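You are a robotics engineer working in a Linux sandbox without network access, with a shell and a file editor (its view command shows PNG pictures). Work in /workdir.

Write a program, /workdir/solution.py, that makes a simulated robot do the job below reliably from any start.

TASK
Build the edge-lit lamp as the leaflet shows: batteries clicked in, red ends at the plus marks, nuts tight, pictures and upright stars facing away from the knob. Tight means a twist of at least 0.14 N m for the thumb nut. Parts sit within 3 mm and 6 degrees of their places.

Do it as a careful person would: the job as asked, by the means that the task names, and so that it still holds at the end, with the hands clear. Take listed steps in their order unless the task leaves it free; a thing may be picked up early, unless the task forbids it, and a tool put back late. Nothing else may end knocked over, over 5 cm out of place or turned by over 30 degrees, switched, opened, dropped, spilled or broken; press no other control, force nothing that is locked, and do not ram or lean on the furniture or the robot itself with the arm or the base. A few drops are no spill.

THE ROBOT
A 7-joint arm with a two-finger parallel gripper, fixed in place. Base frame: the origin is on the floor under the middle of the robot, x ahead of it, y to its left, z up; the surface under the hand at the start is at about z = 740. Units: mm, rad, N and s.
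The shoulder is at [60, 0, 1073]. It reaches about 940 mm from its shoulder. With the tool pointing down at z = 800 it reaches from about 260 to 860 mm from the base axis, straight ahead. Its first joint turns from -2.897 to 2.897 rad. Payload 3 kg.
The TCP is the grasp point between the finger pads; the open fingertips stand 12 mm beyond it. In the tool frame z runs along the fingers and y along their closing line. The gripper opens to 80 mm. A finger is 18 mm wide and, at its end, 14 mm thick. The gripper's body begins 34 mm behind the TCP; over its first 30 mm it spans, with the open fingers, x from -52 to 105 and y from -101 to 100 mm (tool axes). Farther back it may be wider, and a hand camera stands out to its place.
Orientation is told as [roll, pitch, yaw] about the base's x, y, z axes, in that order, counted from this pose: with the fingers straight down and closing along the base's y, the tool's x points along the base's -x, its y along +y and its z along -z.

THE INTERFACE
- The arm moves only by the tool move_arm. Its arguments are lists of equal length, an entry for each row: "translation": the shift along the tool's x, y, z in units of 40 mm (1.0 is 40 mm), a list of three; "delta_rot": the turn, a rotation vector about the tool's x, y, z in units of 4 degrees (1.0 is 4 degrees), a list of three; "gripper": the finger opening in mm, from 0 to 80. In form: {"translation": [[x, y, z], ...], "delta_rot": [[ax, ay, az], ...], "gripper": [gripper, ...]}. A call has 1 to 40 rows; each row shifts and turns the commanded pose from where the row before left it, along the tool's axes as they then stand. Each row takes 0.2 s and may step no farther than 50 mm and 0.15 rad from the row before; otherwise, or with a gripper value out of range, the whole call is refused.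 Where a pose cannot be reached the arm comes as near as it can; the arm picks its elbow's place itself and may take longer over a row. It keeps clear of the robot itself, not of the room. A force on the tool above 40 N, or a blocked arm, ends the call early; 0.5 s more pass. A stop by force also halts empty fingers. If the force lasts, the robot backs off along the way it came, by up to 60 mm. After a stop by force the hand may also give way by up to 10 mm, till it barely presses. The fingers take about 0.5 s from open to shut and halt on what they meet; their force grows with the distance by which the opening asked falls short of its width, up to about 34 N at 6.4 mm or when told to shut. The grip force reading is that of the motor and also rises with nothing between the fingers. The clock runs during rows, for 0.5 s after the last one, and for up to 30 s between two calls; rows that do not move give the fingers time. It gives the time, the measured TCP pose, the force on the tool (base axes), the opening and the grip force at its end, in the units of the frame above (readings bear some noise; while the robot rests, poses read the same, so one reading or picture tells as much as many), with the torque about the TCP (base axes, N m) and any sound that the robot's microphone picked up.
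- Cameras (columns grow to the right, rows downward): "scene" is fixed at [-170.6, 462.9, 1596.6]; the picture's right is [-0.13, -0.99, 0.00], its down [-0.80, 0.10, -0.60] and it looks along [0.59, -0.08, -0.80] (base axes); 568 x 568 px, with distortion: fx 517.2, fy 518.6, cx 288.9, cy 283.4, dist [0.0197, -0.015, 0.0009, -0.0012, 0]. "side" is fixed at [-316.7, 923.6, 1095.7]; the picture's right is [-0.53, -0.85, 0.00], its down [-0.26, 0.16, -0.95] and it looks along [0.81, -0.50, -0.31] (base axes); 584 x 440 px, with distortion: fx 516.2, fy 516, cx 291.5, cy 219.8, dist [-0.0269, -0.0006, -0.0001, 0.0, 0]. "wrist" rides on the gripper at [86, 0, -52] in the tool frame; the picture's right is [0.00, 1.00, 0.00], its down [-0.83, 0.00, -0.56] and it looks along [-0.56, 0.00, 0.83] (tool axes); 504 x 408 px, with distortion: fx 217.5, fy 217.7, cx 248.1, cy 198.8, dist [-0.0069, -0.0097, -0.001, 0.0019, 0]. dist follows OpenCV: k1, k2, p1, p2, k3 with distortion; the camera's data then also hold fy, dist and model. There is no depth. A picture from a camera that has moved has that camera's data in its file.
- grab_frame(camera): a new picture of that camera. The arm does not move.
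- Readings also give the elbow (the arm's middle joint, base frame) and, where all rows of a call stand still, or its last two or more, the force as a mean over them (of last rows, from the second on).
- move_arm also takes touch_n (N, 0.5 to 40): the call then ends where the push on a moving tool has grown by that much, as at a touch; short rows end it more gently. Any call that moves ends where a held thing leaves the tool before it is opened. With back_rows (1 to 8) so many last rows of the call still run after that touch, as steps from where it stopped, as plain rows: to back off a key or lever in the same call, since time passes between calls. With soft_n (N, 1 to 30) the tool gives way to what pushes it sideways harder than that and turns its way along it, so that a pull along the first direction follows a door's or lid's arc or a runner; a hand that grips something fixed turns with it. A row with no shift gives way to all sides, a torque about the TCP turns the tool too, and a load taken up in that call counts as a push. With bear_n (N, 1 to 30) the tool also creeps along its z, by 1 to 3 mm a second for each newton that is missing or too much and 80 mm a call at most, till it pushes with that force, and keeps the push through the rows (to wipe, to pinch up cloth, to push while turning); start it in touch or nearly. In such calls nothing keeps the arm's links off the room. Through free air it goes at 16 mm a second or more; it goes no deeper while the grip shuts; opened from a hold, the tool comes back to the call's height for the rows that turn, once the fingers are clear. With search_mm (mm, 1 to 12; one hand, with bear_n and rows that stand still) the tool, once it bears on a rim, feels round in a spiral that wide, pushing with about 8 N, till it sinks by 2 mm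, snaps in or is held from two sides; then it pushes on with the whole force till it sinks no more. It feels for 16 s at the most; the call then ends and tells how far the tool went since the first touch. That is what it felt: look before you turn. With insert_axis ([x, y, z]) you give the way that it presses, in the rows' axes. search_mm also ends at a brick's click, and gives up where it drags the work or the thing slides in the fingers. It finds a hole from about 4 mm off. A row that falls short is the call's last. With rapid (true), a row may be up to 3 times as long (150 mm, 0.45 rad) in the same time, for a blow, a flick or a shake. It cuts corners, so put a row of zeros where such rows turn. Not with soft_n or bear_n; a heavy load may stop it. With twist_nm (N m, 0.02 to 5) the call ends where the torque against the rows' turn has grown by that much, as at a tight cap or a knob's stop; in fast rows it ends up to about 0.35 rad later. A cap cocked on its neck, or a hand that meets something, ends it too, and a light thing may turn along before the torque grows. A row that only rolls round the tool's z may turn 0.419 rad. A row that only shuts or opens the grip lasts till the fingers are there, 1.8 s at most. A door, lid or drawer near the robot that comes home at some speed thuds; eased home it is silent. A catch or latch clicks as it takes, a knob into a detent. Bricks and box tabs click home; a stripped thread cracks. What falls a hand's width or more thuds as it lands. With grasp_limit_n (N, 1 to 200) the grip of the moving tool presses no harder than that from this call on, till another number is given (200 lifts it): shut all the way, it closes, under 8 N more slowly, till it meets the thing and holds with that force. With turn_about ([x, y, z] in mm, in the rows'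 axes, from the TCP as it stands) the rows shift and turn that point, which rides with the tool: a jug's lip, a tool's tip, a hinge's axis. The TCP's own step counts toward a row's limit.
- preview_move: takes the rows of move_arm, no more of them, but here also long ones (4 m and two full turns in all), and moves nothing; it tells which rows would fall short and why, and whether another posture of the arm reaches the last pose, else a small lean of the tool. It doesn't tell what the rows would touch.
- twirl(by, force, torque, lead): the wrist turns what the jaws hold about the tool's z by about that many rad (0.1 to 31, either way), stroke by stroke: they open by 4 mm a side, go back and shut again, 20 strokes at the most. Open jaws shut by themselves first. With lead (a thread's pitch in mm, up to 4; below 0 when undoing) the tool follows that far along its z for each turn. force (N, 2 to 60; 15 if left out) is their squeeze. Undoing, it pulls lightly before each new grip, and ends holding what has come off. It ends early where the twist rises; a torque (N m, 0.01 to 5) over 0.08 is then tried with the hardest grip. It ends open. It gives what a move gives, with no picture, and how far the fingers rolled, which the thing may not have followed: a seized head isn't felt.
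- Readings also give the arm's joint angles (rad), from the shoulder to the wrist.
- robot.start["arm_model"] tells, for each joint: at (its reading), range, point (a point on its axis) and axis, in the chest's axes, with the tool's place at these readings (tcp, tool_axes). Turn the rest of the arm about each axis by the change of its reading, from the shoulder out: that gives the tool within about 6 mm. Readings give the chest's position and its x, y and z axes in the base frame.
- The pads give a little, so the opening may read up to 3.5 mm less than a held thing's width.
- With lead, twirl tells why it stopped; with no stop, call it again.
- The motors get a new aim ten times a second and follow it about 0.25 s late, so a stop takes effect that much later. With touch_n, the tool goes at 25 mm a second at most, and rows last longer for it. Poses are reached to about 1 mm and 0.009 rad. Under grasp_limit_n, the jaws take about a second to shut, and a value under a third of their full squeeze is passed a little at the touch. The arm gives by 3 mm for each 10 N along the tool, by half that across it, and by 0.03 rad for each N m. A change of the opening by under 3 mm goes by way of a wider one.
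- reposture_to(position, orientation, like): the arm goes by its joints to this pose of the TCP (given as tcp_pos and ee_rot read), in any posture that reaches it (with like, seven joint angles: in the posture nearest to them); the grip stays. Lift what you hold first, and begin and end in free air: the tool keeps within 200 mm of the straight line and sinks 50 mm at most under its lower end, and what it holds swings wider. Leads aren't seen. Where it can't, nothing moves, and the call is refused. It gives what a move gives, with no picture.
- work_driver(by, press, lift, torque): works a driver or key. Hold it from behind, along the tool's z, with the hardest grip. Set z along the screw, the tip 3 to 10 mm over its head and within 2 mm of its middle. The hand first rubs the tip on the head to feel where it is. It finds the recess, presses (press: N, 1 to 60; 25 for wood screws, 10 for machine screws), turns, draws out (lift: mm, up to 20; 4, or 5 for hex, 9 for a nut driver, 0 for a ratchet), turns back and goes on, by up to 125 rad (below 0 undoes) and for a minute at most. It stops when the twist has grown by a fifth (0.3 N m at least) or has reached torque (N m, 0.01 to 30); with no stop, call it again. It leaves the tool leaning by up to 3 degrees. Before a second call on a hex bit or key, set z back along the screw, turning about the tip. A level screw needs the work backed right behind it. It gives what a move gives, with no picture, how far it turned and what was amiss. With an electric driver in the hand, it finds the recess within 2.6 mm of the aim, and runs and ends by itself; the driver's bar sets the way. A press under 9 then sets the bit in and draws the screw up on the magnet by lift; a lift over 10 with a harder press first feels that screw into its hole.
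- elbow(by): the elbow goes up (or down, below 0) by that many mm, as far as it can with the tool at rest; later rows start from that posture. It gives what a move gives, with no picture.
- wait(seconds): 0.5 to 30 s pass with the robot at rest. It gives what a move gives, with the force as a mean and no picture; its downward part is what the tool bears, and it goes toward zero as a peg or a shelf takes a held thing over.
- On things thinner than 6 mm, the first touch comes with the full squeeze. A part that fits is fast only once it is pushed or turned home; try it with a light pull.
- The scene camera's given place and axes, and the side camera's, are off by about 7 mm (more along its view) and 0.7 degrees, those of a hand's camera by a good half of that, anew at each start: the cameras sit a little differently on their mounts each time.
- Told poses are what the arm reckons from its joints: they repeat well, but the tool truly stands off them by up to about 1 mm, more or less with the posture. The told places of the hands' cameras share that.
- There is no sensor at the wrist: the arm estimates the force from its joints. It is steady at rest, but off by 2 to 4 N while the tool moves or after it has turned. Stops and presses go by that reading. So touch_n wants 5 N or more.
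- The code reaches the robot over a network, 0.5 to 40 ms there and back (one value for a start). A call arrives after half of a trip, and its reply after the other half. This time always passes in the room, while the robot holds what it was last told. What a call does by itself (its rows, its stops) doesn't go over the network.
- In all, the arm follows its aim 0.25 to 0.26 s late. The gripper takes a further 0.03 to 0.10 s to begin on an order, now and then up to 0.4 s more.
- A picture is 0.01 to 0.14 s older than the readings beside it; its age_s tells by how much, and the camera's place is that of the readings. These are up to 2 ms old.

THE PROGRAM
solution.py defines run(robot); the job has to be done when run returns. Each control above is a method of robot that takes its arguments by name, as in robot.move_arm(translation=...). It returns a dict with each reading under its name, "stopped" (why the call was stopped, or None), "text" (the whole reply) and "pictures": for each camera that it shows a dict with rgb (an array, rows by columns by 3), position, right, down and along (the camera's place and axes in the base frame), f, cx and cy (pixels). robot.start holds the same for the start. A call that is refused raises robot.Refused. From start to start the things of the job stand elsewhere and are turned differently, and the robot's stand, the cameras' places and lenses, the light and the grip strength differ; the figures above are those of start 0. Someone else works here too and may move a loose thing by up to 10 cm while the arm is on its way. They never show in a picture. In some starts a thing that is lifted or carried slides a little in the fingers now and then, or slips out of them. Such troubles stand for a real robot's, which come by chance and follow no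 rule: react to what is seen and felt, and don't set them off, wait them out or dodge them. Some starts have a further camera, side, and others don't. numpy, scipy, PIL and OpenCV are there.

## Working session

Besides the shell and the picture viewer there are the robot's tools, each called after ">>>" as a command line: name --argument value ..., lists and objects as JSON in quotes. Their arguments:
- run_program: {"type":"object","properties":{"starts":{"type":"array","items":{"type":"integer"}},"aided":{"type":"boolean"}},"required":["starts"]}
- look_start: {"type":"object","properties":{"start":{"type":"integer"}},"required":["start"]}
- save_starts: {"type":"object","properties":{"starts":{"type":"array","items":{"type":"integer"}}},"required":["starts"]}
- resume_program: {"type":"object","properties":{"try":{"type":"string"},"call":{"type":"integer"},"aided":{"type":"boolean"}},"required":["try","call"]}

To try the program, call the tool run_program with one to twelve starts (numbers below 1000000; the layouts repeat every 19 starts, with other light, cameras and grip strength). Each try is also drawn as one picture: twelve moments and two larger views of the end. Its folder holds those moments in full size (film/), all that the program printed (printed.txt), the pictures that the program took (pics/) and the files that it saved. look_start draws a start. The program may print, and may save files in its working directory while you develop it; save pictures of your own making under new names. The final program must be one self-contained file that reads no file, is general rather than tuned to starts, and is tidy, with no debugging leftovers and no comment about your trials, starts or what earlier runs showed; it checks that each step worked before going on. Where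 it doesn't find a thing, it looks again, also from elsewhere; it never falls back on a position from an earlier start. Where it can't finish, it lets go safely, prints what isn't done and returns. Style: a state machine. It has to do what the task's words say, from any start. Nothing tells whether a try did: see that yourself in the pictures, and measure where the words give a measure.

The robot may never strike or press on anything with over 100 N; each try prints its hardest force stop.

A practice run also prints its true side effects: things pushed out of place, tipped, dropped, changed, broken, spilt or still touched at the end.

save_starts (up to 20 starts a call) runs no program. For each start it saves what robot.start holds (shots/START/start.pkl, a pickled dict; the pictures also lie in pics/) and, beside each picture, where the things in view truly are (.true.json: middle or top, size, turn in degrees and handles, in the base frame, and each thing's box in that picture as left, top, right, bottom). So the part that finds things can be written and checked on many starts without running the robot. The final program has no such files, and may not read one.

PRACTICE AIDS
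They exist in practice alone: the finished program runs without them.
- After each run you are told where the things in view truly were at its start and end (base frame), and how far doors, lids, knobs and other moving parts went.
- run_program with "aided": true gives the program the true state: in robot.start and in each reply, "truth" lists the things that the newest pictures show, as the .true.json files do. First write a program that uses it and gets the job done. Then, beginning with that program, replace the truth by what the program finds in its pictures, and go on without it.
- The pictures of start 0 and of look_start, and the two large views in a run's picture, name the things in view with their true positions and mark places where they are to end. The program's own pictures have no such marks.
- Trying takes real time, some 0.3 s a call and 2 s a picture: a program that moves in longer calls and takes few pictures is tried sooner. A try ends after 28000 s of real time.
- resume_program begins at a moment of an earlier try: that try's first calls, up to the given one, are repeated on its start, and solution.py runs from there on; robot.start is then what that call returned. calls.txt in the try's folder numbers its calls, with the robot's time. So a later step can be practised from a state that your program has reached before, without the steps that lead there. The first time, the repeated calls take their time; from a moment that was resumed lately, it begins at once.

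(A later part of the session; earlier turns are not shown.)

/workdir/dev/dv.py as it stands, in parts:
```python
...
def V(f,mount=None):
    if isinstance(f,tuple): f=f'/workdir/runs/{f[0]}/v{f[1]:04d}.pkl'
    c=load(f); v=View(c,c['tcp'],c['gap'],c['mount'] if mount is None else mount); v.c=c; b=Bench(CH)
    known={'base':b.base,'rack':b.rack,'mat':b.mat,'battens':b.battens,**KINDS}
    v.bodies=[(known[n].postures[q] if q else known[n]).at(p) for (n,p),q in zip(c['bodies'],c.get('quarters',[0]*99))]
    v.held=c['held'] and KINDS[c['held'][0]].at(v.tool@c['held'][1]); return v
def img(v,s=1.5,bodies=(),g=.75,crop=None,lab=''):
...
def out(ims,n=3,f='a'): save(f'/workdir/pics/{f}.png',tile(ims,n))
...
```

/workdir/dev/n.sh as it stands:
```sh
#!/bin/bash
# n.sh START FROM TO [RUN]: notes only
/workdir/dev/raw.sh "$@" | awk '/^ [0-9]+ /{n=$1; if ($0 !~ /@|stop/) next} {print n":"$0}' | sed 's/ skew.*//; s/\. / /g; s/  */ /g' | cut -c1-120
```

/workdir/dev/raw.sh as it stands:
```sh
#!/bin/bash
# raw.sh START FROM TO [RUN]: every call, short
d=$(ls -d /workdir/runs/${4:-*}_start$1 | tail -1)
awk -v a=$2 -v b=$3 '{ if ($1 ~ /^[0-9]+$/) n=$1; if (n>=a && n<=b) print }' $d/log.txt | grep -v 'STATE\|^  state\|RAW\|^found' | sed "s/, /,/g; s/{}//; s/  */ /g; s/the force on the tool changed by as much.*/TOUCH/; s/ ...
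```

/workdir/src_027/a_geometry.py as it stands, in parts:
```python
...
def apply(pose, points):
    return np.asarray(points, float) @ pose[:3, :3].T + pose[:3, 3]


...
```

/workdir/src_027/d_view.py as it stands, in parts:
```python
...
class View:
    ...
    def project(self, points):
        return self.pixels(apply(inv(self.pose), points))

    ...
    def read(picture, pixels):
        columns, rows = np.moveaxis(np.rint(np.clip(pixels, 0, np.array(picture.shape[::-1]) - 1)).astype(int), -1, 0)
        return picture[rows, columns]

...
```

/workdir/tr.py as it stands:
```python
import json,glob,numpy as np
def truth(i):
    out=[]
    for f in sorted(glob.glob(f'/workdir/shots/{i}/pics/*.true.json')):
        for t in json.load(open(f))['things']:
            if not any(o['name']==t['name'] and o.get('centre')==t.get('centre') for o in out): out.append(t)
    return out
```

>>> run_program --starts '[85,86,87,88,90,91,92,93,94,95,96,102]'

```text
start 85: the program ran to its end; ended at 1475 s after 501 calls; force stops 1, the hardest at 40 N; side effects: none; picture: runs/027_start85/film.png
truly, at the start (base frame, mm): lamp base middle [549.0, 487.0, 769.0], turned -41.0 degrees; green light bar middle [295.0, 557.0, 749.0], turned -72.0 degrees; pink light bar middle [100.0, 552.0, 749.0], turned 133.0 degrees; blue light bar middle [175.0, 596.0, 749.0], turned -171.0 degrees; short panel middle [633.0, 179.0, 763.0], turned -40.0 degrees; short panel middle [661.0, 213.0, 763.0], turned -40.0 degrees; long panel middle [689.0, 246.0, 763.0], turned -40.0 degrees; star panel middle [718.0, 280.0, 763.0], turned -40.0 degrees; green pane middle [746.0, 314.0, 786.0], turned -40.0 degrees; pink pane middle [774.0, 347.0, 805.0], turned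 -40.0 degrees; blue pane middle [803.0, 381.0, 822.0], turned -40.0 degrees; slotted deck middle [352.0, 724.0, 773.0], turned -55.0 degrees; battery middle [393.0, 439.0, 747.0], turned 130.0 degrees; battery middle [498.0, 243.0, 747.0], turned 24.0 degrees; battery middle [369.0, 316.0, 747.0], turned -150.0 degrees; thumb nut middle [207.0, 455.0, 747.0], turned 24.0 degrees
truly, at the end (base frame, mm): lamp base middle [521.0, 503.0, 769.0], turned -40.0 degrees; green light bar middle [496.0, 473.0, 760.0], turned -41.0 degrees; pink light bar middle [514.0, 494.0, 760.0], turned -41.0 degrees; blue light bar middle [532.0, 515.0, 760.0], turned 139.0 degrees; short panel middle [444.0, 570.0, 768.0], turned 50.0 degrees; short panel middle [599.0, 437.0, 768.0], turned 50.0 degrees; long panel middle [572.0, 561.0, 768.0], turned -40.0 degrees; star panel middle [472.0, 445.0, 768.0], turned -40.0 degrees; green pane middle [495.0, 474.0, 803.0], turned -41.0 degrees; pink pane middle [512.0, 494.0, 822.0], turned -41.0 degrees; blue pane middle [531.0, 515.0, 839.0], turned -41.0 degrees; slotted deck middle [522.0, 503.0, 798.0], turned -41.0 degrees; battery middle [509.0, 577.0, 762.0], turned -41.0 degrees; battery middle [595.0, 503.0, 762.0], turned -40.0 degrees; battery middle [552.0, 540.0, 762.0], turned -40.0 degrees; thumb nut middle [494.0, 629.0, 797.0], turned -47.0 degrees
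The lamp is built.

start 86: the program ran to its end; ended at 1611 s after 600 calls; force stops 0; side effects: none; picture: runs/027_start86/film.png
truly, at the start (base frame, mm): lamp base middle [590.0, 570.0, 769.0], turned -63.0 degrees; green light bar middle [305.0, 610.0, 749.0], turned -51.0 degrees; pink light bar middle [415.0, 523.0, 749.0], turned 139.0 degrees; blue light bar middle [213.0, 599.0, 749.0], turned 132.0 degrees; short panel middle [656.0, 202.0, 763.0], turned -34.0 degrees; short panel middle [681.0, 238.0, 763.0], turned -34.0 degrees; long panel middle [705.0, 274.0, 763.0], turned -34.0 degrees; star panel middle [730.0, 311.0, 763.0], turned -34.0 degrees; green pane middle [755.0, 347.0, 786.0], turned -34.0 degrees; pink pane middle [780.0, 383.0, 805.0], turned -34.0 degrees; blue pane middle [805.0, 419.0, 822.0], turned -34.0 degrees; slotted deck middle [350.0, 756.0, 773.0], turned -53.0 degrees; battery middle [555.0, 394.0, 747.0], turned 117.0 degrees; battery middle [572.0, 324.0, 747.0], turned 56.0 degrees; battery middle [583.0, 189.0, 747.0], turned 131.0 degrees; thumb nut middle [403.0, 444.0, 747.0], turned -82.0 degrees
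truly, at the end (base frame, mm): lamp base middle [494.0, 519.0, 769.0], turned -41.0 degrees; green light bar middle [467.0, 488.0, 760.0], turned -41.0 degrees; pink light bar middle [486.0, 510.0, 760.0], turned -41.0 degrees; blue light bar middle [504.0, 530.0, 760.0], turned -41.0 degrees; short panel middle [417.0, 585.0, 768.0], turned 49.0 degrees; short panel middle [571.0, 452.0, 768.0], turned 49.0 degrees; long panel middle [544.0, 577.0, 768.0], turned -41.0 degrees; star panel middle [443.0, 461.0, 768.0], turned -41.0 degrees; green pane middle [468.0, 488.0, 803.0], turned -41.0 degrees; pink pane middle [485.0, 507.0, 822.0], turned -41.0 degrees; blue pane middle [504.0, 530.0, 839.0], turned -41.0 degrees; slotted deck middle [494.0, 518.0, 798.0], turned -41.0 degrees; battery middle [481.0, 593.0, 762.0], turned -41.0 degrees; battery middle [568.0, 518.0, 762.0], turned -41.0 degrees; battery middle [524.0, 556.0, 762.0], turned -41.0 degrees; thumb nut middle [365.0, 527.0, 797.0], turned -142.0 degrees
PICK: the green bar is not where it was
The lamp is built.

start 87: the program ran to its end; ended at 1574 s after 562 calls; force stops 2, the hardest at 40 N; side effects: none; picture: runs/027_start87/film.png
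truly, at the start (base frame, mm): lamp base middle [503.0, 480.0, 769.0], turned -48.0 degrees; green light bar middle [190.0, 586.0, 749.0], turned -49.0 degrees; pink light bar middle [244.0, 593.0, 749.0], turned -36.0 degrees; blue light bar middle [138.0, 552.0, 749.0], turned -58.0 degrees; short panel middle [539.0, 187.0, 763.0], turned -51.0 degrees; short panel middle [573.0, 215.0, 763.0], turned -51.0 degrees; long panel middle [607.0, 243.0, 763.0], turned -51.0 degrees; star panel middle [641.0, 271.0, 763.0], turned -51.0 degrees; green pane middle [675.0, 299.0, 786.0], turned -51.0 degrees; pink pane middle [709.0, 327.0, 805.0], turned -51.0 degrees; blue pane middle [743.0, 354.0, 822.0], turned -51.0 degrees; slotted deck middle [307.0, 716.0, 773.0], turned -42.0 degrees; battery middle [448.0, 208.0, 747.0], turned 26.0 degrees; battery middle [331.0, 425.0, 747.0], turned -5.0 degrees; battery middle [612.0, 376.0, 747.0], turned 78.0 degrees; thumb nut middle [311.0, 525.0, 747.0], turned 171.0 degrees
truly, at the end (base frame, mm): lamp base middle [472.0, 493.0, 769.0], turned -35.0 degrees; green light bar middle [449.0, 460.0, 760.0], turned -35.0 degrees; pink light bar middle [464.0, 483.0, 760.0], turned 145.0 degrees; blue light bar middle [480.0, 506.0, 760.0], turned 145.0 degrees; short panel middle [388.0, 551.0, 768.0], turned 55.0 degrees; short panel middle [555.0, 435.0, 768.0], turned 55.0 degrees; long panel middle [516.0, 556.0, 768.0], turned -35.0 degrees; star panel middle [428.0, 430.0, 768.0], turned -35.0 degrees; green pane middle [449.0, 461.0, 803.0], turned -35.0 degrees; pink pane middle [465.0, 483.0, 822.0], turned -35.0 degrees; blue pane middle [480.0, 506.0, 839.0], turned -35.0 degrees; slotted deck middle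 [471.0, 493.0, 798.0], turned -35.0 degrees; battery middle [452.0, 565.0, 762.0], turned -35.0 degrees; battery middle [498.0, 533.0, 762.0], turned -35.0 degrees; battery middle [545.0, 500.0, 762.0], turned -35.0 degrees; thumb nut middle [343.0, 488.0, 797.0], turned 113.0 degrees
PICK: a move was stopped in row 1: the force on the tool passed its limit at 40 N (the readings are from after the stop); the commanded pose is now the measured one
The lamp is built.

start 88: the program ran to its end; ended at 1537 s after 543 calls; force stops 0; side effects: none; picture: runs/027_start88/film.png
truly, at the start (base frame, mm): lamp base middle [541.0, 509.0, 769.0], turned 29.0 degrees; green light bar middle [341.0, 472.0, 749.0], turned 126.0 degrees; pink light bar middle [164.0, 735.0, 749.0], turned 53.0 degrees; blue light bar middle [242.0, 578.0, 749.0], turned -140.0 degrees; short panel middle [608.0, 229.0, 763.0], turned -59.0 degrees; short panel middle [645.0, 252.0, 763.0], turned -59.0 degrees; long panel middle [683.0, 275.0, 763.0], turned -59.0 degrees; star panel middle [720.0, 298.0, 763.0], turned -59.0 degrees; green pane middle [758.0, 321.0, 786.0], turned -59.0 degrees; pink pane middle [796.0, 344.0, 805.0], turned -59.0 degrees; blue pane middle [833.0, 367.0, 822.0], turned -59.0 degrees; slotted deck middle [375.0, 699.0, 773.0], turned -46.0 degrees; battery middle [606.0, 111.0, 747.0], turned 101.0 degrees; battery middle [273.0, 409.0, 747.0], turned -128.0 degrees; battery middle [354.0, 308.0, 747.0], turned 152.0 degrees; thumb nut middle [233.0, 447.0, 747.0], turned -56.0 degrees
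truly, at the end (base frame, mm): lamp base middle [541.0, 467.0, 769.0], turned -31.0 degrees; green light bar middle [520.0, 433.0, 760.0], turned 149.0 degrees; pink light bar middle [535.0, 457.0, 760.0], turned -31.0 degrees; blue light bar middle [549.0, 481.0, 760.0], turned 149.0 degrees; short panel middle [454.0, 520.0, 768.0], turned 59.0 degrees; short panel middle [628.0, 415.0, 768.0], turned 59.0 degrees; long panel middle [580.0, 533.0, 768.0], turned 149.0 degrees; star panel middle [501.0, 402.0, 768.0], turned -31.0 degrees; green pane middle [520.0, 433.0, 803.0], turned -31.0 degrees; pink pane middle [535.0, 457.0, 822.0], turned -31.0 degrees; blue pane middle [550.0, 483.0, 839.0], turned -31.0 degrees; slotted deck middle [541.0, 467.0, 798.0], turned -31.0 degrees; battery middle [614.0, 479.0, 762.0], turned -31.0 degrees; battery middle [565.0, 509.0, 762.0], turned -31.0 degrees; battery middle [516.0, 538.0, 762.0], turned -31.0 degrees; thumb nut middle [412.0, 454.0, 797.0], turned -111.0 degrees
PICK: the nut is not where it was
The lamp is built.

start 90: the program ran to its end; ended at 1656 s after 612 calls; force stops 1, the hardest at 40 N; side effects: none; picture: runs/027_start90/film.png
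truly, at the start (base frame, mm): lamp base middle [556.0, 556.0, 769.0], turned -42.0 degrees; green light bar middle [228.0, 667.0, 749.0], turned -32.0 degrees; pink light bar middle [275.0, 715.0, 749.0], turned 135.0 degrees; blue light bar middle [133.0, 776.0, 749.0], turned -165.0 degrees; short panel middle [623.0, 283.0, 763.0], turned -39.0 degrees; short panel middle [651.0, 318.0, 763.0], turned -39.0 degrees; long panel middle [678.0, 352.0, 763.0], turned -39.0 degrees; star panel middle [706.0, 386.0, 763.0], turned -39.0 degrees; green pane middle [733.0, 421.0, 786.0], turned -39.0 degrees; pink pane middle [761.0, 455.0, 805.0], turned -39.0 degrees; blue pane middle [788.0, 489.0, 822.0], turned -39.0 degrees; slotted deck middle [371.0, 795.0, 773.0], turned -45.0 degrees; battery middle [695.0, 590.0, 747.0], turned -22.0 degrees; battery middle [528.0, 344.0, 747.0], turned 65.0 degrees; battery middle [547.0, 265.0, 747.0], turned -84.0 degrees; thumb nut middle [328.0, 569.0, 747.0], turned -132.0 degrees
truly, at the end (base frame, mm): lamp base middle [447.0, 533.0, 769.0], turned 42.0 degrees; green light bar middle [473.0, 503.0, 760.0], turned 41.0 degrees; pink light bar middle [455.0, 524.0, 760.0], turned 42.0 degrees; blue light bar middle [436.0, 544.0, 760.0], turned -138.0 degrees; short panel middle [371.0, 465.0, 768.0], turned 132.0 degrees; short panel middle [523.0, 601.0, 768.0], turned 132.0 degrees; long panel middle [396.0, 590.0, 768.0], turned -138.0 degrees; star panel middle [499.0, 475.0, 768.0], turned 42.0 degrees; green pane middle [474.0, 502.0, 803.0], turned 41.0 degrees; pink pane middle [455.0, 523.0, 822.0], turned 42.0 degrees; blue pane middle [437.0, 545.0, 839.0], turned 42.0 degrees; slotted deck middle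 [448.0, 532.0, 798.0], turned 42.0 degrees; battery middle [457.0, 606.0, 762.0], turned 42.0 degrees; battery middle [414.0, 568.0, 762.0], turned 42.0 degrees; battery middle [372.0, 530.0, 762.0], turned 42.0 degrees; thumb nut middle [318.0, 522.0, 797.0], turned -122.0 degrees
PICK: the nut is not where it was
FIT: the pink bar did not go in
The lamp is built.

start 91: the program ran to its end; ended at 1001 s after 541 calls; force stops 1, the hardest at 40 N; side effects: none; picture: runs/027_start91/film.png
truly, at the start (base frame, mm): lamp base middle [557.0, 616.0, 769.0], turned -36.0 degrees; green light bar middle [179.0, 672.0, 749.0], turned 154.0 degrees; pink light bar middle [247.0, 545.0, 749.0], turned -124.0 degrees; blue light bar middle [159.0, 600.0, 749.0], turned -29.0 degrees; short panel middle [535.0, 306.0, 763.0], turned -57.0 degrees; short panel middle [572.0, 329.0, 763.0], turned -57.0 degrees; long panel middle [609.0, 353.0, 763.0], turned -57.0 degrees; star panel middle [646.0, 377.0, 763.0], turned -57.0 degrees; green pane middle [683.0, 400.0, 786.0], turned -57.0 degrees; pink pane middle [720.0, 424.0, 805.0], turned -57.0 degrees; blue pane middle [757.0, 448.0, 822.0], turned -57.0 degrees; slotted deck middle [303.0, 833.0, 773.0], turned -57.0 degrees; battery middle [420.0, 532.0, 747.0], turned -77.0 degrees; battery middle [333.0, 413.0, 747.0], turned -14.0 degrees; battery middle [437.0, 294.0, 747.0], turned -91.0 degrees; thumb nut middle [315.0, 601.0, 747.0], turned -130.0 degrees
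truly, at the end (base frame, mm): lamp base middle [468.0, 531.0, 769.0], turned -37.0 degrees; green light bar middle [444.0, 499.0, 760.0], turned 143.0 degrees; pink light bar middle [461.0, 521.0, 760.0], turned 143.0 degrees; blue light bar middle [477.0, 544.0, 760.0], turned 143.0 degrees; short panel middle [386.0, 592.0, 768.0], turned 53.0 degrees; short panel middle [550.0, 470.0, 768.0], turned 53.0 degrees; long panel middle [514.0, 593.0, 768.0], turned -37.0 degrees; star panel middle [441.0, 460.0, 793.0], turned -41.0 degrees; green pane middle [683.0, 400.0, 786.0], turned -57.0 degrees; pink pane middle [720.0, 424.0, 805.0], turned -57.0 degrees; blue pane middle [757.0, 448.0, 822.0], turned -57.0 degrees; slotted deck middle [303.0, 833.0, 773.0], turned -57.0 degrees; battery middle [496.0, 570.0, 762.0], turned -37.0 degrees; battery middle [450.0, 604.0, 762.0], turned -37.0 degrees; battery middle [542.0, 536.0, 762.0], turned -37.0 degrees; thumb nut middle [315.0, 601.0, 747.0], turned -130.0 degrees
PICK: the pink bar is not where it was
FIT: the star panel did not go in
FIT: the star panel did not go in
FIT: the star panel did not go in
FIT: the star panel did not go in
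FIT: the star panel did not go in
FIT: the star panel did not go in
FIT: the star panel did not go in
FIT: the star panel did not go in
FIT: the star panel did not go in
FIT: the star panel did not go in
FIT: the star panel did not go in
FIT: the star panel did not go in
FIT: the star panel did not go in
Not done: star panel, deck, nut, nut, nut, nut, blue pane, pink pane, green pane

start 92: the program ran to its end; ended at 1643 s after 589 calls; force stops 0; side effects: none; picture: runs/027_start92/film.png
truly, at the start (base frame, mm): lamp base middle [474.0, 580.0, 769.0], turned -45.0 degrees; green light bar middle [129.0, 756.0, 749.0], turned 23.0 degrees; pink light bar middle [141.0, 626.0, 749.0], turned -46.0 degrees; blue light bar middle [295.0, 649.0, 749.0], turned -133.0 degrees; short panel middle [592.0, 265.0, 763.0], turned -30.0 degrees; short panel middle [614.0, 303.0, 763.0], turned -30.0 degrees; long panel middle [636.0, 341.0, 763.0], turned -30.0 degrees; star panel middle [658.0, 379.0, 763.0], turned -30.0 degrees; green pane middle [680.0, 417.0, 786.0], turned -30.0 degrees; pink pane middle [702.0, 455.0, 805.0], turned -30.0 degrees; blue pane middle [724.0, 493.0, 822.0], turned -30.0 degrees; slotted deck middle [315.0, 822.0, 773.0], turned -38.0 degrees; battery middle [477.0, 365.0, 747.0], turned 67.0 degrees; battery middle [308.0, 564.0, 747.0], turned -44.0 degrees; battery middle [571.0, 695.0, 747.0], turned 35.0 degrees; thumb nut middle [225.0, 693.0, 747.0], turned -53.0 degrees
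truly, at the end (base frame, mm): lamp base middle [433.0, 577.0, 769.0], turned -34.0 degrees; green light bar middle [411.0, 544.0, 760.0], turned 146.0 degrees; pink light bar middle [427.0, 567.0, 760.0], turned 146.0 degrees; blue light bar middle [442.0, 590.0, 760.0], turned 146.0 degrees; short panel middle [349.0, 634.0, 768.0], turned 56.0 degrees; short panel middle [517.0, 519.0, 768.0], turned 56.0 degrees; long panel middle [476.0, 640.0, 768.0], turned -34.0 degrees; star panel middle [390.0, 513.0, 768.0], turned -34.0 degrees; green pane middle [409.0, 543.0, 803.0], turned -34.0 degrees; pink pane middle [426.0, 567.0, 822.0], turned -34.0 degrees; blue pane middle [442.0, 590.0, 839.0], turned -34.0 degrees; slotted deck middle [433.0, 576.0, 798.0], turned -34.0 degrees; battery middle [460.0, 617.0, 762.0], turned -34.0 degrees; battery middle [413.0, 649.0, 762.0], turned -34.0 degrees; battery middle [507.0, 585.0, 762.0], turned -34.0 degrees; thumb nut middle [562.0, 584.0, 797.0], turned -102.0 degrees
FIT: the nut slipped out of the fingers
PICK: the nut is not where it was
PICK: the nut is not where it was
The lamp is built.

start 93: the program ran to its end; ended at 968 s after 524 calls; force stops 1, the hardest at 40 N; side effects: none; picture: runs/027_start93/film.png
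truly, at the start (base frame, mm): lamp base middle [628.0, 491.0, 769.0], turned -147.0 degrees; green light bar middle [252.0, 562.0, 749.0], turned -59.0 degrees; pink light bar middle [309.0, 581.0, 749.0], turned -38.0 degrees; blue light bar middle [327.0, 478.0, 749.0], turned -136.0 degrees; short panel middle [703.0, 192.0, 763.0], turned -32.0 degrees; short panel middle [727.0, 229.0, 763.0], turned -32.0 degrees; long panel middle [750.0, 266.0, 763.0], turned -32.0 degrees; star panel middle [774.0, 303.0, 763.0], turned -32.0 degrees; green pane middle [798.0, 340.0, 786.0], turned -32.0 degrees; pink pane middle [821.0, 377.0, 805.0], turned -32.0 degrees; blue pane middle [845.0, 414.0, 822.0], turned -32.0 degrees; slotted deck middle [387.0, 688.0, 773.0], turned -41.0 degrees; battery middle [428.0, 442.0, 747.0], turned 89.0 degrees; battery middle [548.0, 351.0, 752.0], turned -49.0 degrees; battery middle [579.0, 214.0, 747.0], turned 112.0 degrees; thumb nut middle [372.0, 458.0, 747.0], turned 47.0 degrees
truly, at the end (base frame, mm): lamp base middle [509.0, 479.0, 769.0], turned -45.0 degrees; green light bar middle [480.0, 451.0, 760.0], turned -45.0 degrees; pink light bar middle [501.0, 471.0, 760.0], turned 135.0 degrees; blue light bar middle [520.0, 491.0, 760.0], turned 134.0 degrees; short panel middle [437.0, 552.0, 768.0], turned 45.0 degrees; short panel middle [581.0, 407.0, 768.0], turned 45.0 degrees; long panel middle [564.0, 533.0, 768.0], turned 135.0 degrees; star panel middle [771.0, 305.0, 763.0], turned -32.0 degrees; green pane middle [798.0, 340.0, 786.0], turned -32.0 degrees; pink pane middle [821.0, 377.0, 805.0], turned -32.0 degrees; blue pane middle [845.0, 414.0, 822.0], turned -32.0 degrees; slotted deck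 middle [387.0, 688.0, 773.0], turned -41.0 degrees; battery middle [542.0, 514.0, 762.0], turned -45.0 degrees; battery middle [502.0, 554.0, 762.0], turned -45.0 degrees; battery middle [582.0, 473.0, 762.0], turned -45.0 degrees; thumb nut middle [372.0, 458.0, 747.0], turned 47.0 degrees
FIT: the star panel did not go in
FIT: the star panel did not go in
FIT: the star panel did not go in
FIT: the star panel did not go in
FIT: the star panel did not go in
FIT: the star panel did not go in
FIT: the star panel did not go in
FIT: the star panel did not go in
FIT: the star panel did not go in
FIT: the star panel did not go in
FIT: the star panel did not go in
FIT: the star panel did not go in
FIT: the star panel did not go in
Not done: star panel, deck, nut, nut, nut, nut, blue pane, pink pane, green pane

start 94: the program ran to its end; ended at 1814 s after 715 calls; force stops 0; side effects: none; picture: runs/027_start94/film.png
truly, at the start (base frame, mm): lamp base middle [575.0, 587.0, 769.0], turned -58.0 degrees; green light bar middle [209.0, 690.0, 749.0], turned -152.0 degrees; pink light bar middle [274.0, 621.0, 749.0], turned -178.0 degrees; blue light bar middle [453.0, 710.0, 749.0], turned 45.0 degrees; short panel middle [576.0, 252.0, 763.0], turned -46.0 degrees; short panel middle [608.0, 283.0, 763.0], turned -46.0 degrees; long panel middle [639.0, 313.0, 763.0], turned -46.0 degrees; star panel middle [671.0, 344.0, 763.0], turned -46.0 degrees; green pane middle [703.0, 375.0, 786.0], turned -46.0 degrees; pink pane middle [734.0, 406.0, 805.0], turned -46.0 degrees; blue pane middle [766.0, 436.0, 822.0], turned -46.0 degrees; slotted deck middle [340.0, 801.0, 773.0], turned -45.0 degrees; battery middle [429.0, 389.0, 747.0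], turned -42.0 degrees; battery middle [415.0, 487.0, 747.0], turned 135.0 degrees; battery middle [253.0, 536.0, 747.0], turned 141.0 degrees; thumb nut middle [314.0, 542.0, 747.0], turned -37.0 degrees
truly, at the end (base frame, mm): lamp base middle [429.0, 559.0, 769.0], turned -47.0 degrees; green light bar middle [399.0, 532.0, 760.0], turned -47.0 degrees; pink light bar middle [420.0, 550.0, 760.0], turned 133.0 degrees; blue light bar middle [440.0, 569.0, 760.0], turned -47.0 degrees; short panel middle [359.0, 634.0, 768.0], turned 43.0 degrees; short panel middle [498.0, 484.0, 768.0], turned 43.0 degrees; long panel middle [486.0, 611.0, 768.0], turned -47.0 degrees; star panel middle [372.0, 507.0, 768.0], turned -47.0 degrees; green pane middle [399.0, 530.0, 803.0], turned -47.0 degrees; pink pane middle [419.0, 549.0, 822.0], turned -47.0 degrees; blue pane middle [440.0, 569.0, 839.0], turned -47.0 degrees; slotted deck middle [428.0, 559.0, 798.0], turned -47.0 degrees; battery middle [502.0, 550.0, 762.0], turned -47.0 degrees; battery middle [425.0, 634.0, 762.0], turned -47.0 degrees; battery middle [463.0, 592.0, 762.0], turned -47.0 degrees; thumb nut middle [556.0, 536.0, 797.0], turned -59.0 degrees
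PLACE_BASE: a move was stopped in row 17: the held thing left the tool; the commanded pose is now the measured one
PICK: the fingers met something on the way down to the battery
The lamp is built.

start 95: the program ran to its end; ended at 1515 s after 517 calls; force stops 0; side effects: none; picture: runs/027_start95/film.png
truly, at the start (base frame, mm): lamp base middle [530.0, 468.0, 769.0], turned -43.0 degrees; green light bar middle [279.0, 586.0, 749.0], turned -151.0 degrees; pink light bar middle [114.0, 657.0, 749.0], turned 20.0 degrees; blue light bar middle [173.0, 541.0, 749.0], turned -42.0 degrees; short panel middle [574.0, 217.0, 763.0], turned -61.0 degrees; short panel middle [613.0, 238.0, 763.0], turned -61.0 degrees; long panel middle [652.0, 259.0, 763.0], turned -61.0 degrees; star panel middle [690.0, 280.0, 763.0], turned -61.0 degrees; green pane middle [729.0, 301.0, 786.0], turned -61.0 degrees; pink pane middle [767.0, 322.0, 805.0], turned -61.0 degrees; blue pane middle [806.0, 344.0, 822.0], turned -61.0 degrees; slotted deck middle [350.0, 715.0, 773.0], turned -34.0 degrees; battery middle [417.0, 397.0, 747.0], turned 148.0 degrees; battery middle [270.0, 373.0, 747.0], turned -49.0 degrees; battery middle [717.0, 484.0, 747.0], turned 140.0 degrees; thumb nut middle [357.0, 401.0, 747.0], turned 145.0 degrees
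truly, at the end (base frame, mm): lamp base middle [529.0, 463.0, 769.0], turned -43.0 degrees; green light bar middle [502.0, 434.0, 760.0], turned -43.0 degrees; pink light bar middle [521.0, 455.0, 760.0], turned -43.0 degrees; blue light bar middle [540.0, 475.0, 760.0], turned 137.0 degrees; short panel middle [455.0, 533.0, 768.0], turned 47.0 degrees; short panel middle [603.0, 394.0, 768.0], turned -133.0 degrees; long panel middle [582.0, 519.0, 768.0], turned -43.0 degrees; star panel middle [476.0, 407.0, 768.0], turned -43.0 degrees; green pane middle [502.0, 435.0, 803.0], turned -43.0 degrees; pink pane middle [521.0, 455.0, 822.0], turned -43.0 degrees; blue pane middle [540.0, 476.0, 839.0], turned -43.0 degrees; slotted deck middle [530.0, 464.0, 798.0], turned -43.0 degrees; battery middle [520.0, 538.0, 762.0], turned -43.0 degrees; battery middle [561.0, 499.0, 762.0], turned -43.0 degrees; battery middle [603.0, 460.0, 762.0], turned -43.0 degrees; thumb nut middle [551.0, 336.0, 797.0], turned 74.0 degrees
The lamp is built.

start 96: the program ran to its end; ended at 1628 s after 586 calls; force stops 0; side effects: none; picture: runs/027_start96/film.png
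truly, at the start (base frame, mm): lamp base middle [606.0, 522.0, 769.0], turned -58.0 degrees; green light bar middle [273.0, 570.0, 749.0], turned -47.0 degrees; pink light bar middle [313.0, 579.0, 749.0], turned 138.0 degrees; blue light bar middle [232.0, 549.0, 749.0], turned -55.0 degrees; short panel middle [679.0, 143.0, 763.0], turned -33.0 degrees; short panel middle [703.0, 179.0, 763.0], turned -33.0 degrees; long panel middle [727.0, 216.0, 763.0], turned -33.0 degrees; star panel middle [751.0, 253.0, 763.0], turned -33.0 degrees; green pane middle [776.0, 290.0, 786.0], turned -33.0 degrees; pink pane middle [800.0, 326.0, 805.0], turned -33.0 degrees; blue pane middle [824.0, 363.0, 822.0], turned -33.0 degrees; slotted deck middle [383.0, 706.0, 773.0], turned -45.0 degrees; battery middle [479.0, 447.0, 747.0], turned -33.0 degrees; battery middle [581.0, 238.0, 747.0], turned 68.0 degrees; battery middle [515.0, 385.0, 747.0], turned 100.0 degrees; thumb nut middle [395.0, 498.0, 747.0], turned -98.0 degrees
truly, at the end (base frame, mm): lamp base middle [532.0, 495.0, 769.0], turned -39.0 degrees; green light bar middle [507.0, 464.0, 760.0], turned -40.0 degrees; pink light bar middle [525.0, 485.0, 760.0], turned -40.0 degrees; blue light bar middle [542.0, 507.0, 760.0], turned 140.0 degrees; short panel middle [453.0, 560.0, 768.0], turned 51.0 degrees; short panel middle [611.0, 430.0, 768.0], turned 51.0 degrees; long panel middle [580.0, 554.0, 768.0], turned -39.0 degrees; star panel middle [483.0, 436.0, 768.0], turned -40.0 degrees; green pane middle [506.0, 463.0, 803.0], turned -40.0 degrees; pink pane middle [524.0, 486.0, 822.0], turned -40.0 degrees; blue pane middle [542.0, 507.0, 839.0], turned -40.0 degrees; slotted deck middle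 [532.0, 495.0, 798.0], turned -40.0 degrees; battery middle [518.0, 569.0, 762.0], turned -40.0 degrees; battery middle [606.0, 496.0, 762.0], turned -39.0 degrees; battery middle [562.0, 532.0, 762.0], turned -40.0 degrees; thumb nut middle [403.0, 500.0, 797.0], turned -162.0 degrees
FIT: the star panel did not go in
FIT: the star panel did not go in
The lamp is built.

start 102: the program ran to its end; ended at 1945 s after 722 calls; force stops 0; side effects: none; picture: runs/027_start102/film.png
truly, at the start (base frame, mm): lamp base middle [561.0, 531.0, 769.0], turned 141.0 degrees; green light bar middle [184.0, 641.0, 749.0], turned 139.0 degrees; pink light bar middle [568.0, 702.0, 749.0], turned 135.0 degrees; blue light bar middle [282.0, 552.0, 749.0], turned -75.0 degrees; short panel middle [606.0, 203.0, 763.0], turned -43.0 degrees; short panel middle [636.0, 235.0, 763.0], turned -43.0 degrees; long panel middle [666.0, 267.0, 763.0], turned -43.0 degrees; star panel middle [696.0, 299.0, 763.0], turned -43.0 degrees; green pane middle [726.0, 331.0, 786.0], turned -43.0 degrees; pink pane middle [756.0, 363.0, 805.0], turned -43.0 degrees; blue pane middle [786.0, 395.0, 822.0], turned -43.0 degrees; slotted deck middle [349.0, 705.0, 773.0], turned -53.0 degrees; battery middle [575.0, 156.0, 747.0], turned -76.0 degrees; battery middle [822.0, 293.0, 747.0], turned -153.0 degrees; battery middle [696.0, 428.0, 747.0], turned -118.0 degrees; thumb nut middle [364.0, 448.0, 747.0], turned -110.0 degrees
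truly, at the end (base frame, mm): lamp base middle [489.0, 515.0, 769.0], turned 47.0 degrees; green light bar middle [518.0, 488.0, 760.0], turned -133.0 degrees; pink light bar middle [498.0, 507.0, 760.0], turned 47.0 degrees; blue light bar middle [478.0, 526.0, 760.0], turned -133.0 degrees; short panel middle [420.0, 441.0, 768.0], turned 137.0 degrees; short panel middle [559.0, 589.0, 768.0], turned 137.0 degrees; long panel middle [433.0, 568.0, 768.0], turned -133.0 degrees; star panel middle [546.0, 462.0, 768.0], turned 47.0 degrees; green pane middle [519.0, 489.0, 803.0], turned 47.0 degrees; pink pane middle [498.0, 508.0, 822.0], turned 47.0 degrees; blue pane middle [477.0, 526.0, 839.0], turned 47.0 degrees; slotted deck middle [489.0, 515.0, 798.0], turned 47.0 degrees; battery middle [415.0, 506.0, 762.0], turned 47.0 degrees; battery middle [493.0, 589.0, 762.0], turned 48.0 degrees; battery middle [454.0, 547.0, 762.0], turned 48.0 degrees; thumb nut middle [617.0, 537.0, 797.0], turned -76.0 degrees
FIT: the long panel did not go in
FIT: the long panel did not go in
FIT: the long panel did not go in
FIT: the long panel did not go in
PICK: the star panel slipped out of the fingers
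FIT: the deck was not felt under the blue pane
The lamp is built.
```

```bash
cd /workdir; for s in 91 93 96; do echo == $s; dev/n.sh $s 0 999 027 | awk '/STEP 9 /{p=1} p' | head -34; done
```

```text
== 91
316:STEP 9 star panel cost 1.7 grip [76 0 29.] [-0.3 0 -0.96] 1.0
319: seen rack [-0.5 0.4 0 0.8 0.7 0.1] 0.85
328: seen base [ 0.7 0.5 -0 0.2 0.6 -1.4] 0.66
328: held [ 0.3 0.2 0.1 -1.9 6.5 -0.5] 0.46
328: sheet -1.0 0.0 0.0 0
330: entered [ 0.7 0.3 0.8 2.9 -0.5 -1 ]
331: 331 m 19 {8.0} [466.6,438.9,783.6] [-0.004,-0.31,2.422] F[0.0,-0.4,1.9] g3.3/26.2 @ 19:TOUCH
331: short 2.8
332: 332 m 3 {8.0} [466.7,439.1,783.6] [-0.005,-0.309,2.423] F[-1.1,0.0,1.2] g3.3/25.5 @ 3:TOUCH
332: short 2.8
338: seen base [-0.7 -0.4 -0.1 0.2 0.2 1.8] 0.86
338: SEATED star panel [-0.1 0.7 -0 -6.2 8 -3.9] 0.65
341: seen base [ 0.4 -0.2 0.1 0.7 0.1 -1.8] 0.61
343: 343 m 12 {10} [408.7,486.5,817.3] [0.009,-0.003,0.85] F[-0.8,0.8,1.2] g0.0/17.8 @ 4:TOUCH
344: PROUD star panel 20.898286176182978
344:STEP 9 star panel cost 0.2 grip [-19 0 27.] [ 0 0 -1.] -1.0
347: seen base [0.2 0.1 0.1 0.4 0.1 2 ] 0.8
356: seen base [-0.2 0.1 0.1 0.6 -0.4 0.3] 0.78
356: held [-0.7 0.3 0 1 2.1 4.5] 0.38
356: sheet 7.0 0.0 0.04 10
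358: seen base [ 0.6 -0.5 0.1 0.6 -0.1 3.1] 0.79
358: held [-2.8 0.2 0.1 1.4 1.5 4.3] 0.26
358: sheet 4.0 0.0 -0.01 10
360: seen base [ 2.5 -0.5 -0 0.3 -0.1 18.5] 0.79
360: held [-0.1 0.3 0.1 0.2 2.4 4.5] 0.39
360: sheet 7.0 0.0 0.01 13
363: entered [ 0.3 0.7 0.2 -1.3 0 -7.2]
364: 364 m 19 {8.0} [412.5,485.1,805.8] [0.003,-0.044,-0.684] F[-1.6,1.9,0.2] g3.7/26.1 @ 5:TOUCH
364: short 26.3
365: 365 m 17 {8.0} [412.4,485.0,805.4] [0.0,-0.042,-0.69] F[-0.8,3.2,0.6] g3.7/26.2 @ 4:TOUCH
365: short 25.9
365:SETBACK the star panel did not go in
369: seen base [11.4 -4.2 -0.1 0.2 -0 61.9] 0.84
372: seen base [ 0.4 0.2 0.1 0.4 -0.1 0.8] 0.78
== 93
338:STEP 9 star panel cost 3.9 grip [-76 0 30.] [ 0.39 -0 -0.92] 0.9
341: seen rack [-1.1 -0.2 -0.6 1.2 1.3 -0 ] 0.87
350: seen base [ 0.6 -0.4 -0 0.3 0.5 -0.6] 0.78
350: held [ 0.2 0 0 -6 -0.2 8.7] 0.91
350: sheet 5.0 0.0 -0.18 15
352: seen base [-0.1 0 0 0.3 0.4 0.9] 0.81
352: held [ 0.7 0.1 -0.3 -7.2 8.3 -0.3] 0.94
352: sheet 4.0 -1.5 0.08 15
354: seen base [ 0.2 -0.2 0.1 0.2 0.4 -0.7] 0.81
354: held [-0.6 0.2 -0.1 -4.7 5.5 5.5] 0.91
354: sheet 1.0 -1.5 -0.22 2
356: entered [ 3.6 -1.7 -9.2 4.9 -12.5 0.8]
357: 357 m 19 {8.0} [424.9,516.8,813.8] [-0.008,0.482,2.147] F[-0.6,0.3,-0.1] g3.5/33.9 @ 5:TOUCH
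357: short 39.0
358: 358 m 24 {8.0} [424.4,516.3,814.0] [-0.002,0.494,2.15] F[-0.4,-1.6,1.6] g3.5/33.6 @ 3:TOUCH
358: short 39.2
358:SETBACK the star panel did not go in
362: seen base [-1.3 1 0 -0.3 0.2 -8 ] 0.88
365: seen base [ 0.2 -0.8 -0 0.3 0.3 1.2] 0.82
365: held [-0.9 -0 0.2 2.9 -2.9 2.9] 0.92
365: sheet -1.0 -1.5 0.21 6
367: seen base [-0.2 -0.4 0.2 0.2 0.3 -3.2] 0.76
367: held [ -1.7 0.1 0.5 8.7 -10.8 5.2] 0.84
367: sheet -2.0 1.5 0.11 20
369: seen base [ 0.2 -0.7 0.2 0 0.1 5.7] 0.77
369: held [-0.7 -0 0.4 7.2 -8.4 1.5] 0.88
369: sheet 1.0 0.0 0.05 16
372: entered [ 0.3 -1.3 -6.6 6.7 -9.5 6.2]
373: 373 m 19 {8.0} [425.0,514.6,813.0] [-0.002,0.124,2.14] F[-0.6,2.0,2.6] g3.5/34.3 @ 4:TOUCH
373: short 37.3
374: 374 m 23 {8.0} [424.8,514.5,813.0] [-0.002,0.122,2.14] F[-0.3,0.7,0.7] g3.5/34.1 @ 4:TOUCH
374: short 37.3
374:SETBACK the star panel did not go in
378: seen base [-1.3 -1.6 -0.1 -0.3 0.3 13.7] 0.87
== 96
310:STEP 9 star panel cost 3.9 grip [-76 0 30.] [ 0.39 -0 -0.92] 0.9
313: seen rack [-0.7 0.4 -0.3 2 -0.7 0.2] 0.86
322: seen base [-0.5 0.1 0.1 0.5 0.1 1.4] 0.85
322: held [-0.2 0 -0.2 -2 -1.7 4.6] 0.88
322: sheet 2.0 -1.5 0.1 9
324: seen base [-0 -0 0 0.2 0.1 0.2] 0.79
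324: held [-1.2 0 -0.2 -1 -3 3.2] 0.97
324: sheet -2.0 -1.5 0.15 8
326: seen base [ 0 -0.2 -0.4 -0.2 -0.5 0.1] 0.76
326: held [-1.1 -0 0.3 -0.3 -9 1.9] 0.68
326: sheet -2.0 0.0 0.09 4
328: entered [ 1.7 -0.8 -1.5 1.2 -4 5.5]
329: 329 m 19 {8.0} [422.7,499.3,811.4] [-0.002,0.157,2.38] F[1.0,-0.4,1.7] g3.5/24.1 @ 4:TOUCH
329: short 32.1
330: 330 m 20 {8.0} [422.4,499.6,811.4] [-0.002,0.157,2.38] F[-0.6,-0.2,1.0] g3.5/23.7 @ 4:TOUCH
330: short 32.1
330:SETBACK the star panel did not go in
334: seen base [ 0.9 0.5 -0.2 -0 -0.4 -1.1] 0.83
337: seen base [ 0.6 -0.5 -0 0.1 -0 9.2] 0.72
337: held [-0.5 0.1 0.3 -0.3 -8.5 2.6] 0.92
337: sheet -1.0 0.0 0.07 11
339: seen base [ 1.7 -0.5 0 0.1 -0 16 ] 0.71
339: held [ 1 0.1 0.7 -0 -8.3 1.9] 0.87
339: sheet 0.0 -1.5 0.15 9
341: seen base [ 2 -0.8 -0.1 -0 -0.2 8.5] 0.69
341: held [ 1.5 0 0.7 0.2 -5.9 3.1] 0.58
341: sheet -1.0 0.0 0.04 7
344: entered [-2 -0.9 -4.2 5.3 -1 3.1]
345: 345 m 19 {8.0} [426.8,491.6,811.3] [-0.007,-0.1,2.413] F[0.8,0.6,0.8] g3.5/23.7 @ 5:TOUCH
345: short 33.5
346: 346 m 21 {8.0} [426.5,491.1,811.2] [0.0,-0.099,2.414] F[-1.3,-0.1,1.4] g3.5/23.9 @ 4:TOUCH
346: short 33.4
346:SETBACK the star panel did not go in
350: seen base [ 2.8 -1.5 -0.2 -0.1 -0.3 27 ] 0.84
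```

```bash
cd /workdir; cat > dev/s1.py <<'EOF'
exec(open('/workdir/dev/dv.py').read())
def wire(v,b,im,s,crop,c=(255,0,0)):
    for so in b.solids:
        for p in v.project(apply(b.pose,so.points[::5])): cv2.circle(im,(int((p[0]-crop[0]+.5)*s),int((p[1]-crop[1]+.5)*s)),1,c,-1)
if __name__=='__main__':
    ims=[]; crop=(170,0,330,408); s=1.9
    for a in sys.argv[1:]:
        r,n=a.split(':'); v=V((f'027_start{r}' if '_' not in r else r,int(n))); im=img(v,s,crop=crop,lab=a)
        if v.held: wire(v,v.held,im,s,crop)
        ims.append(im)
    out(ims,len(ims))
EOF
python dev/s1.py 93:350 93:365 96:322 91:328 91:356
```

```text
(no output)
```

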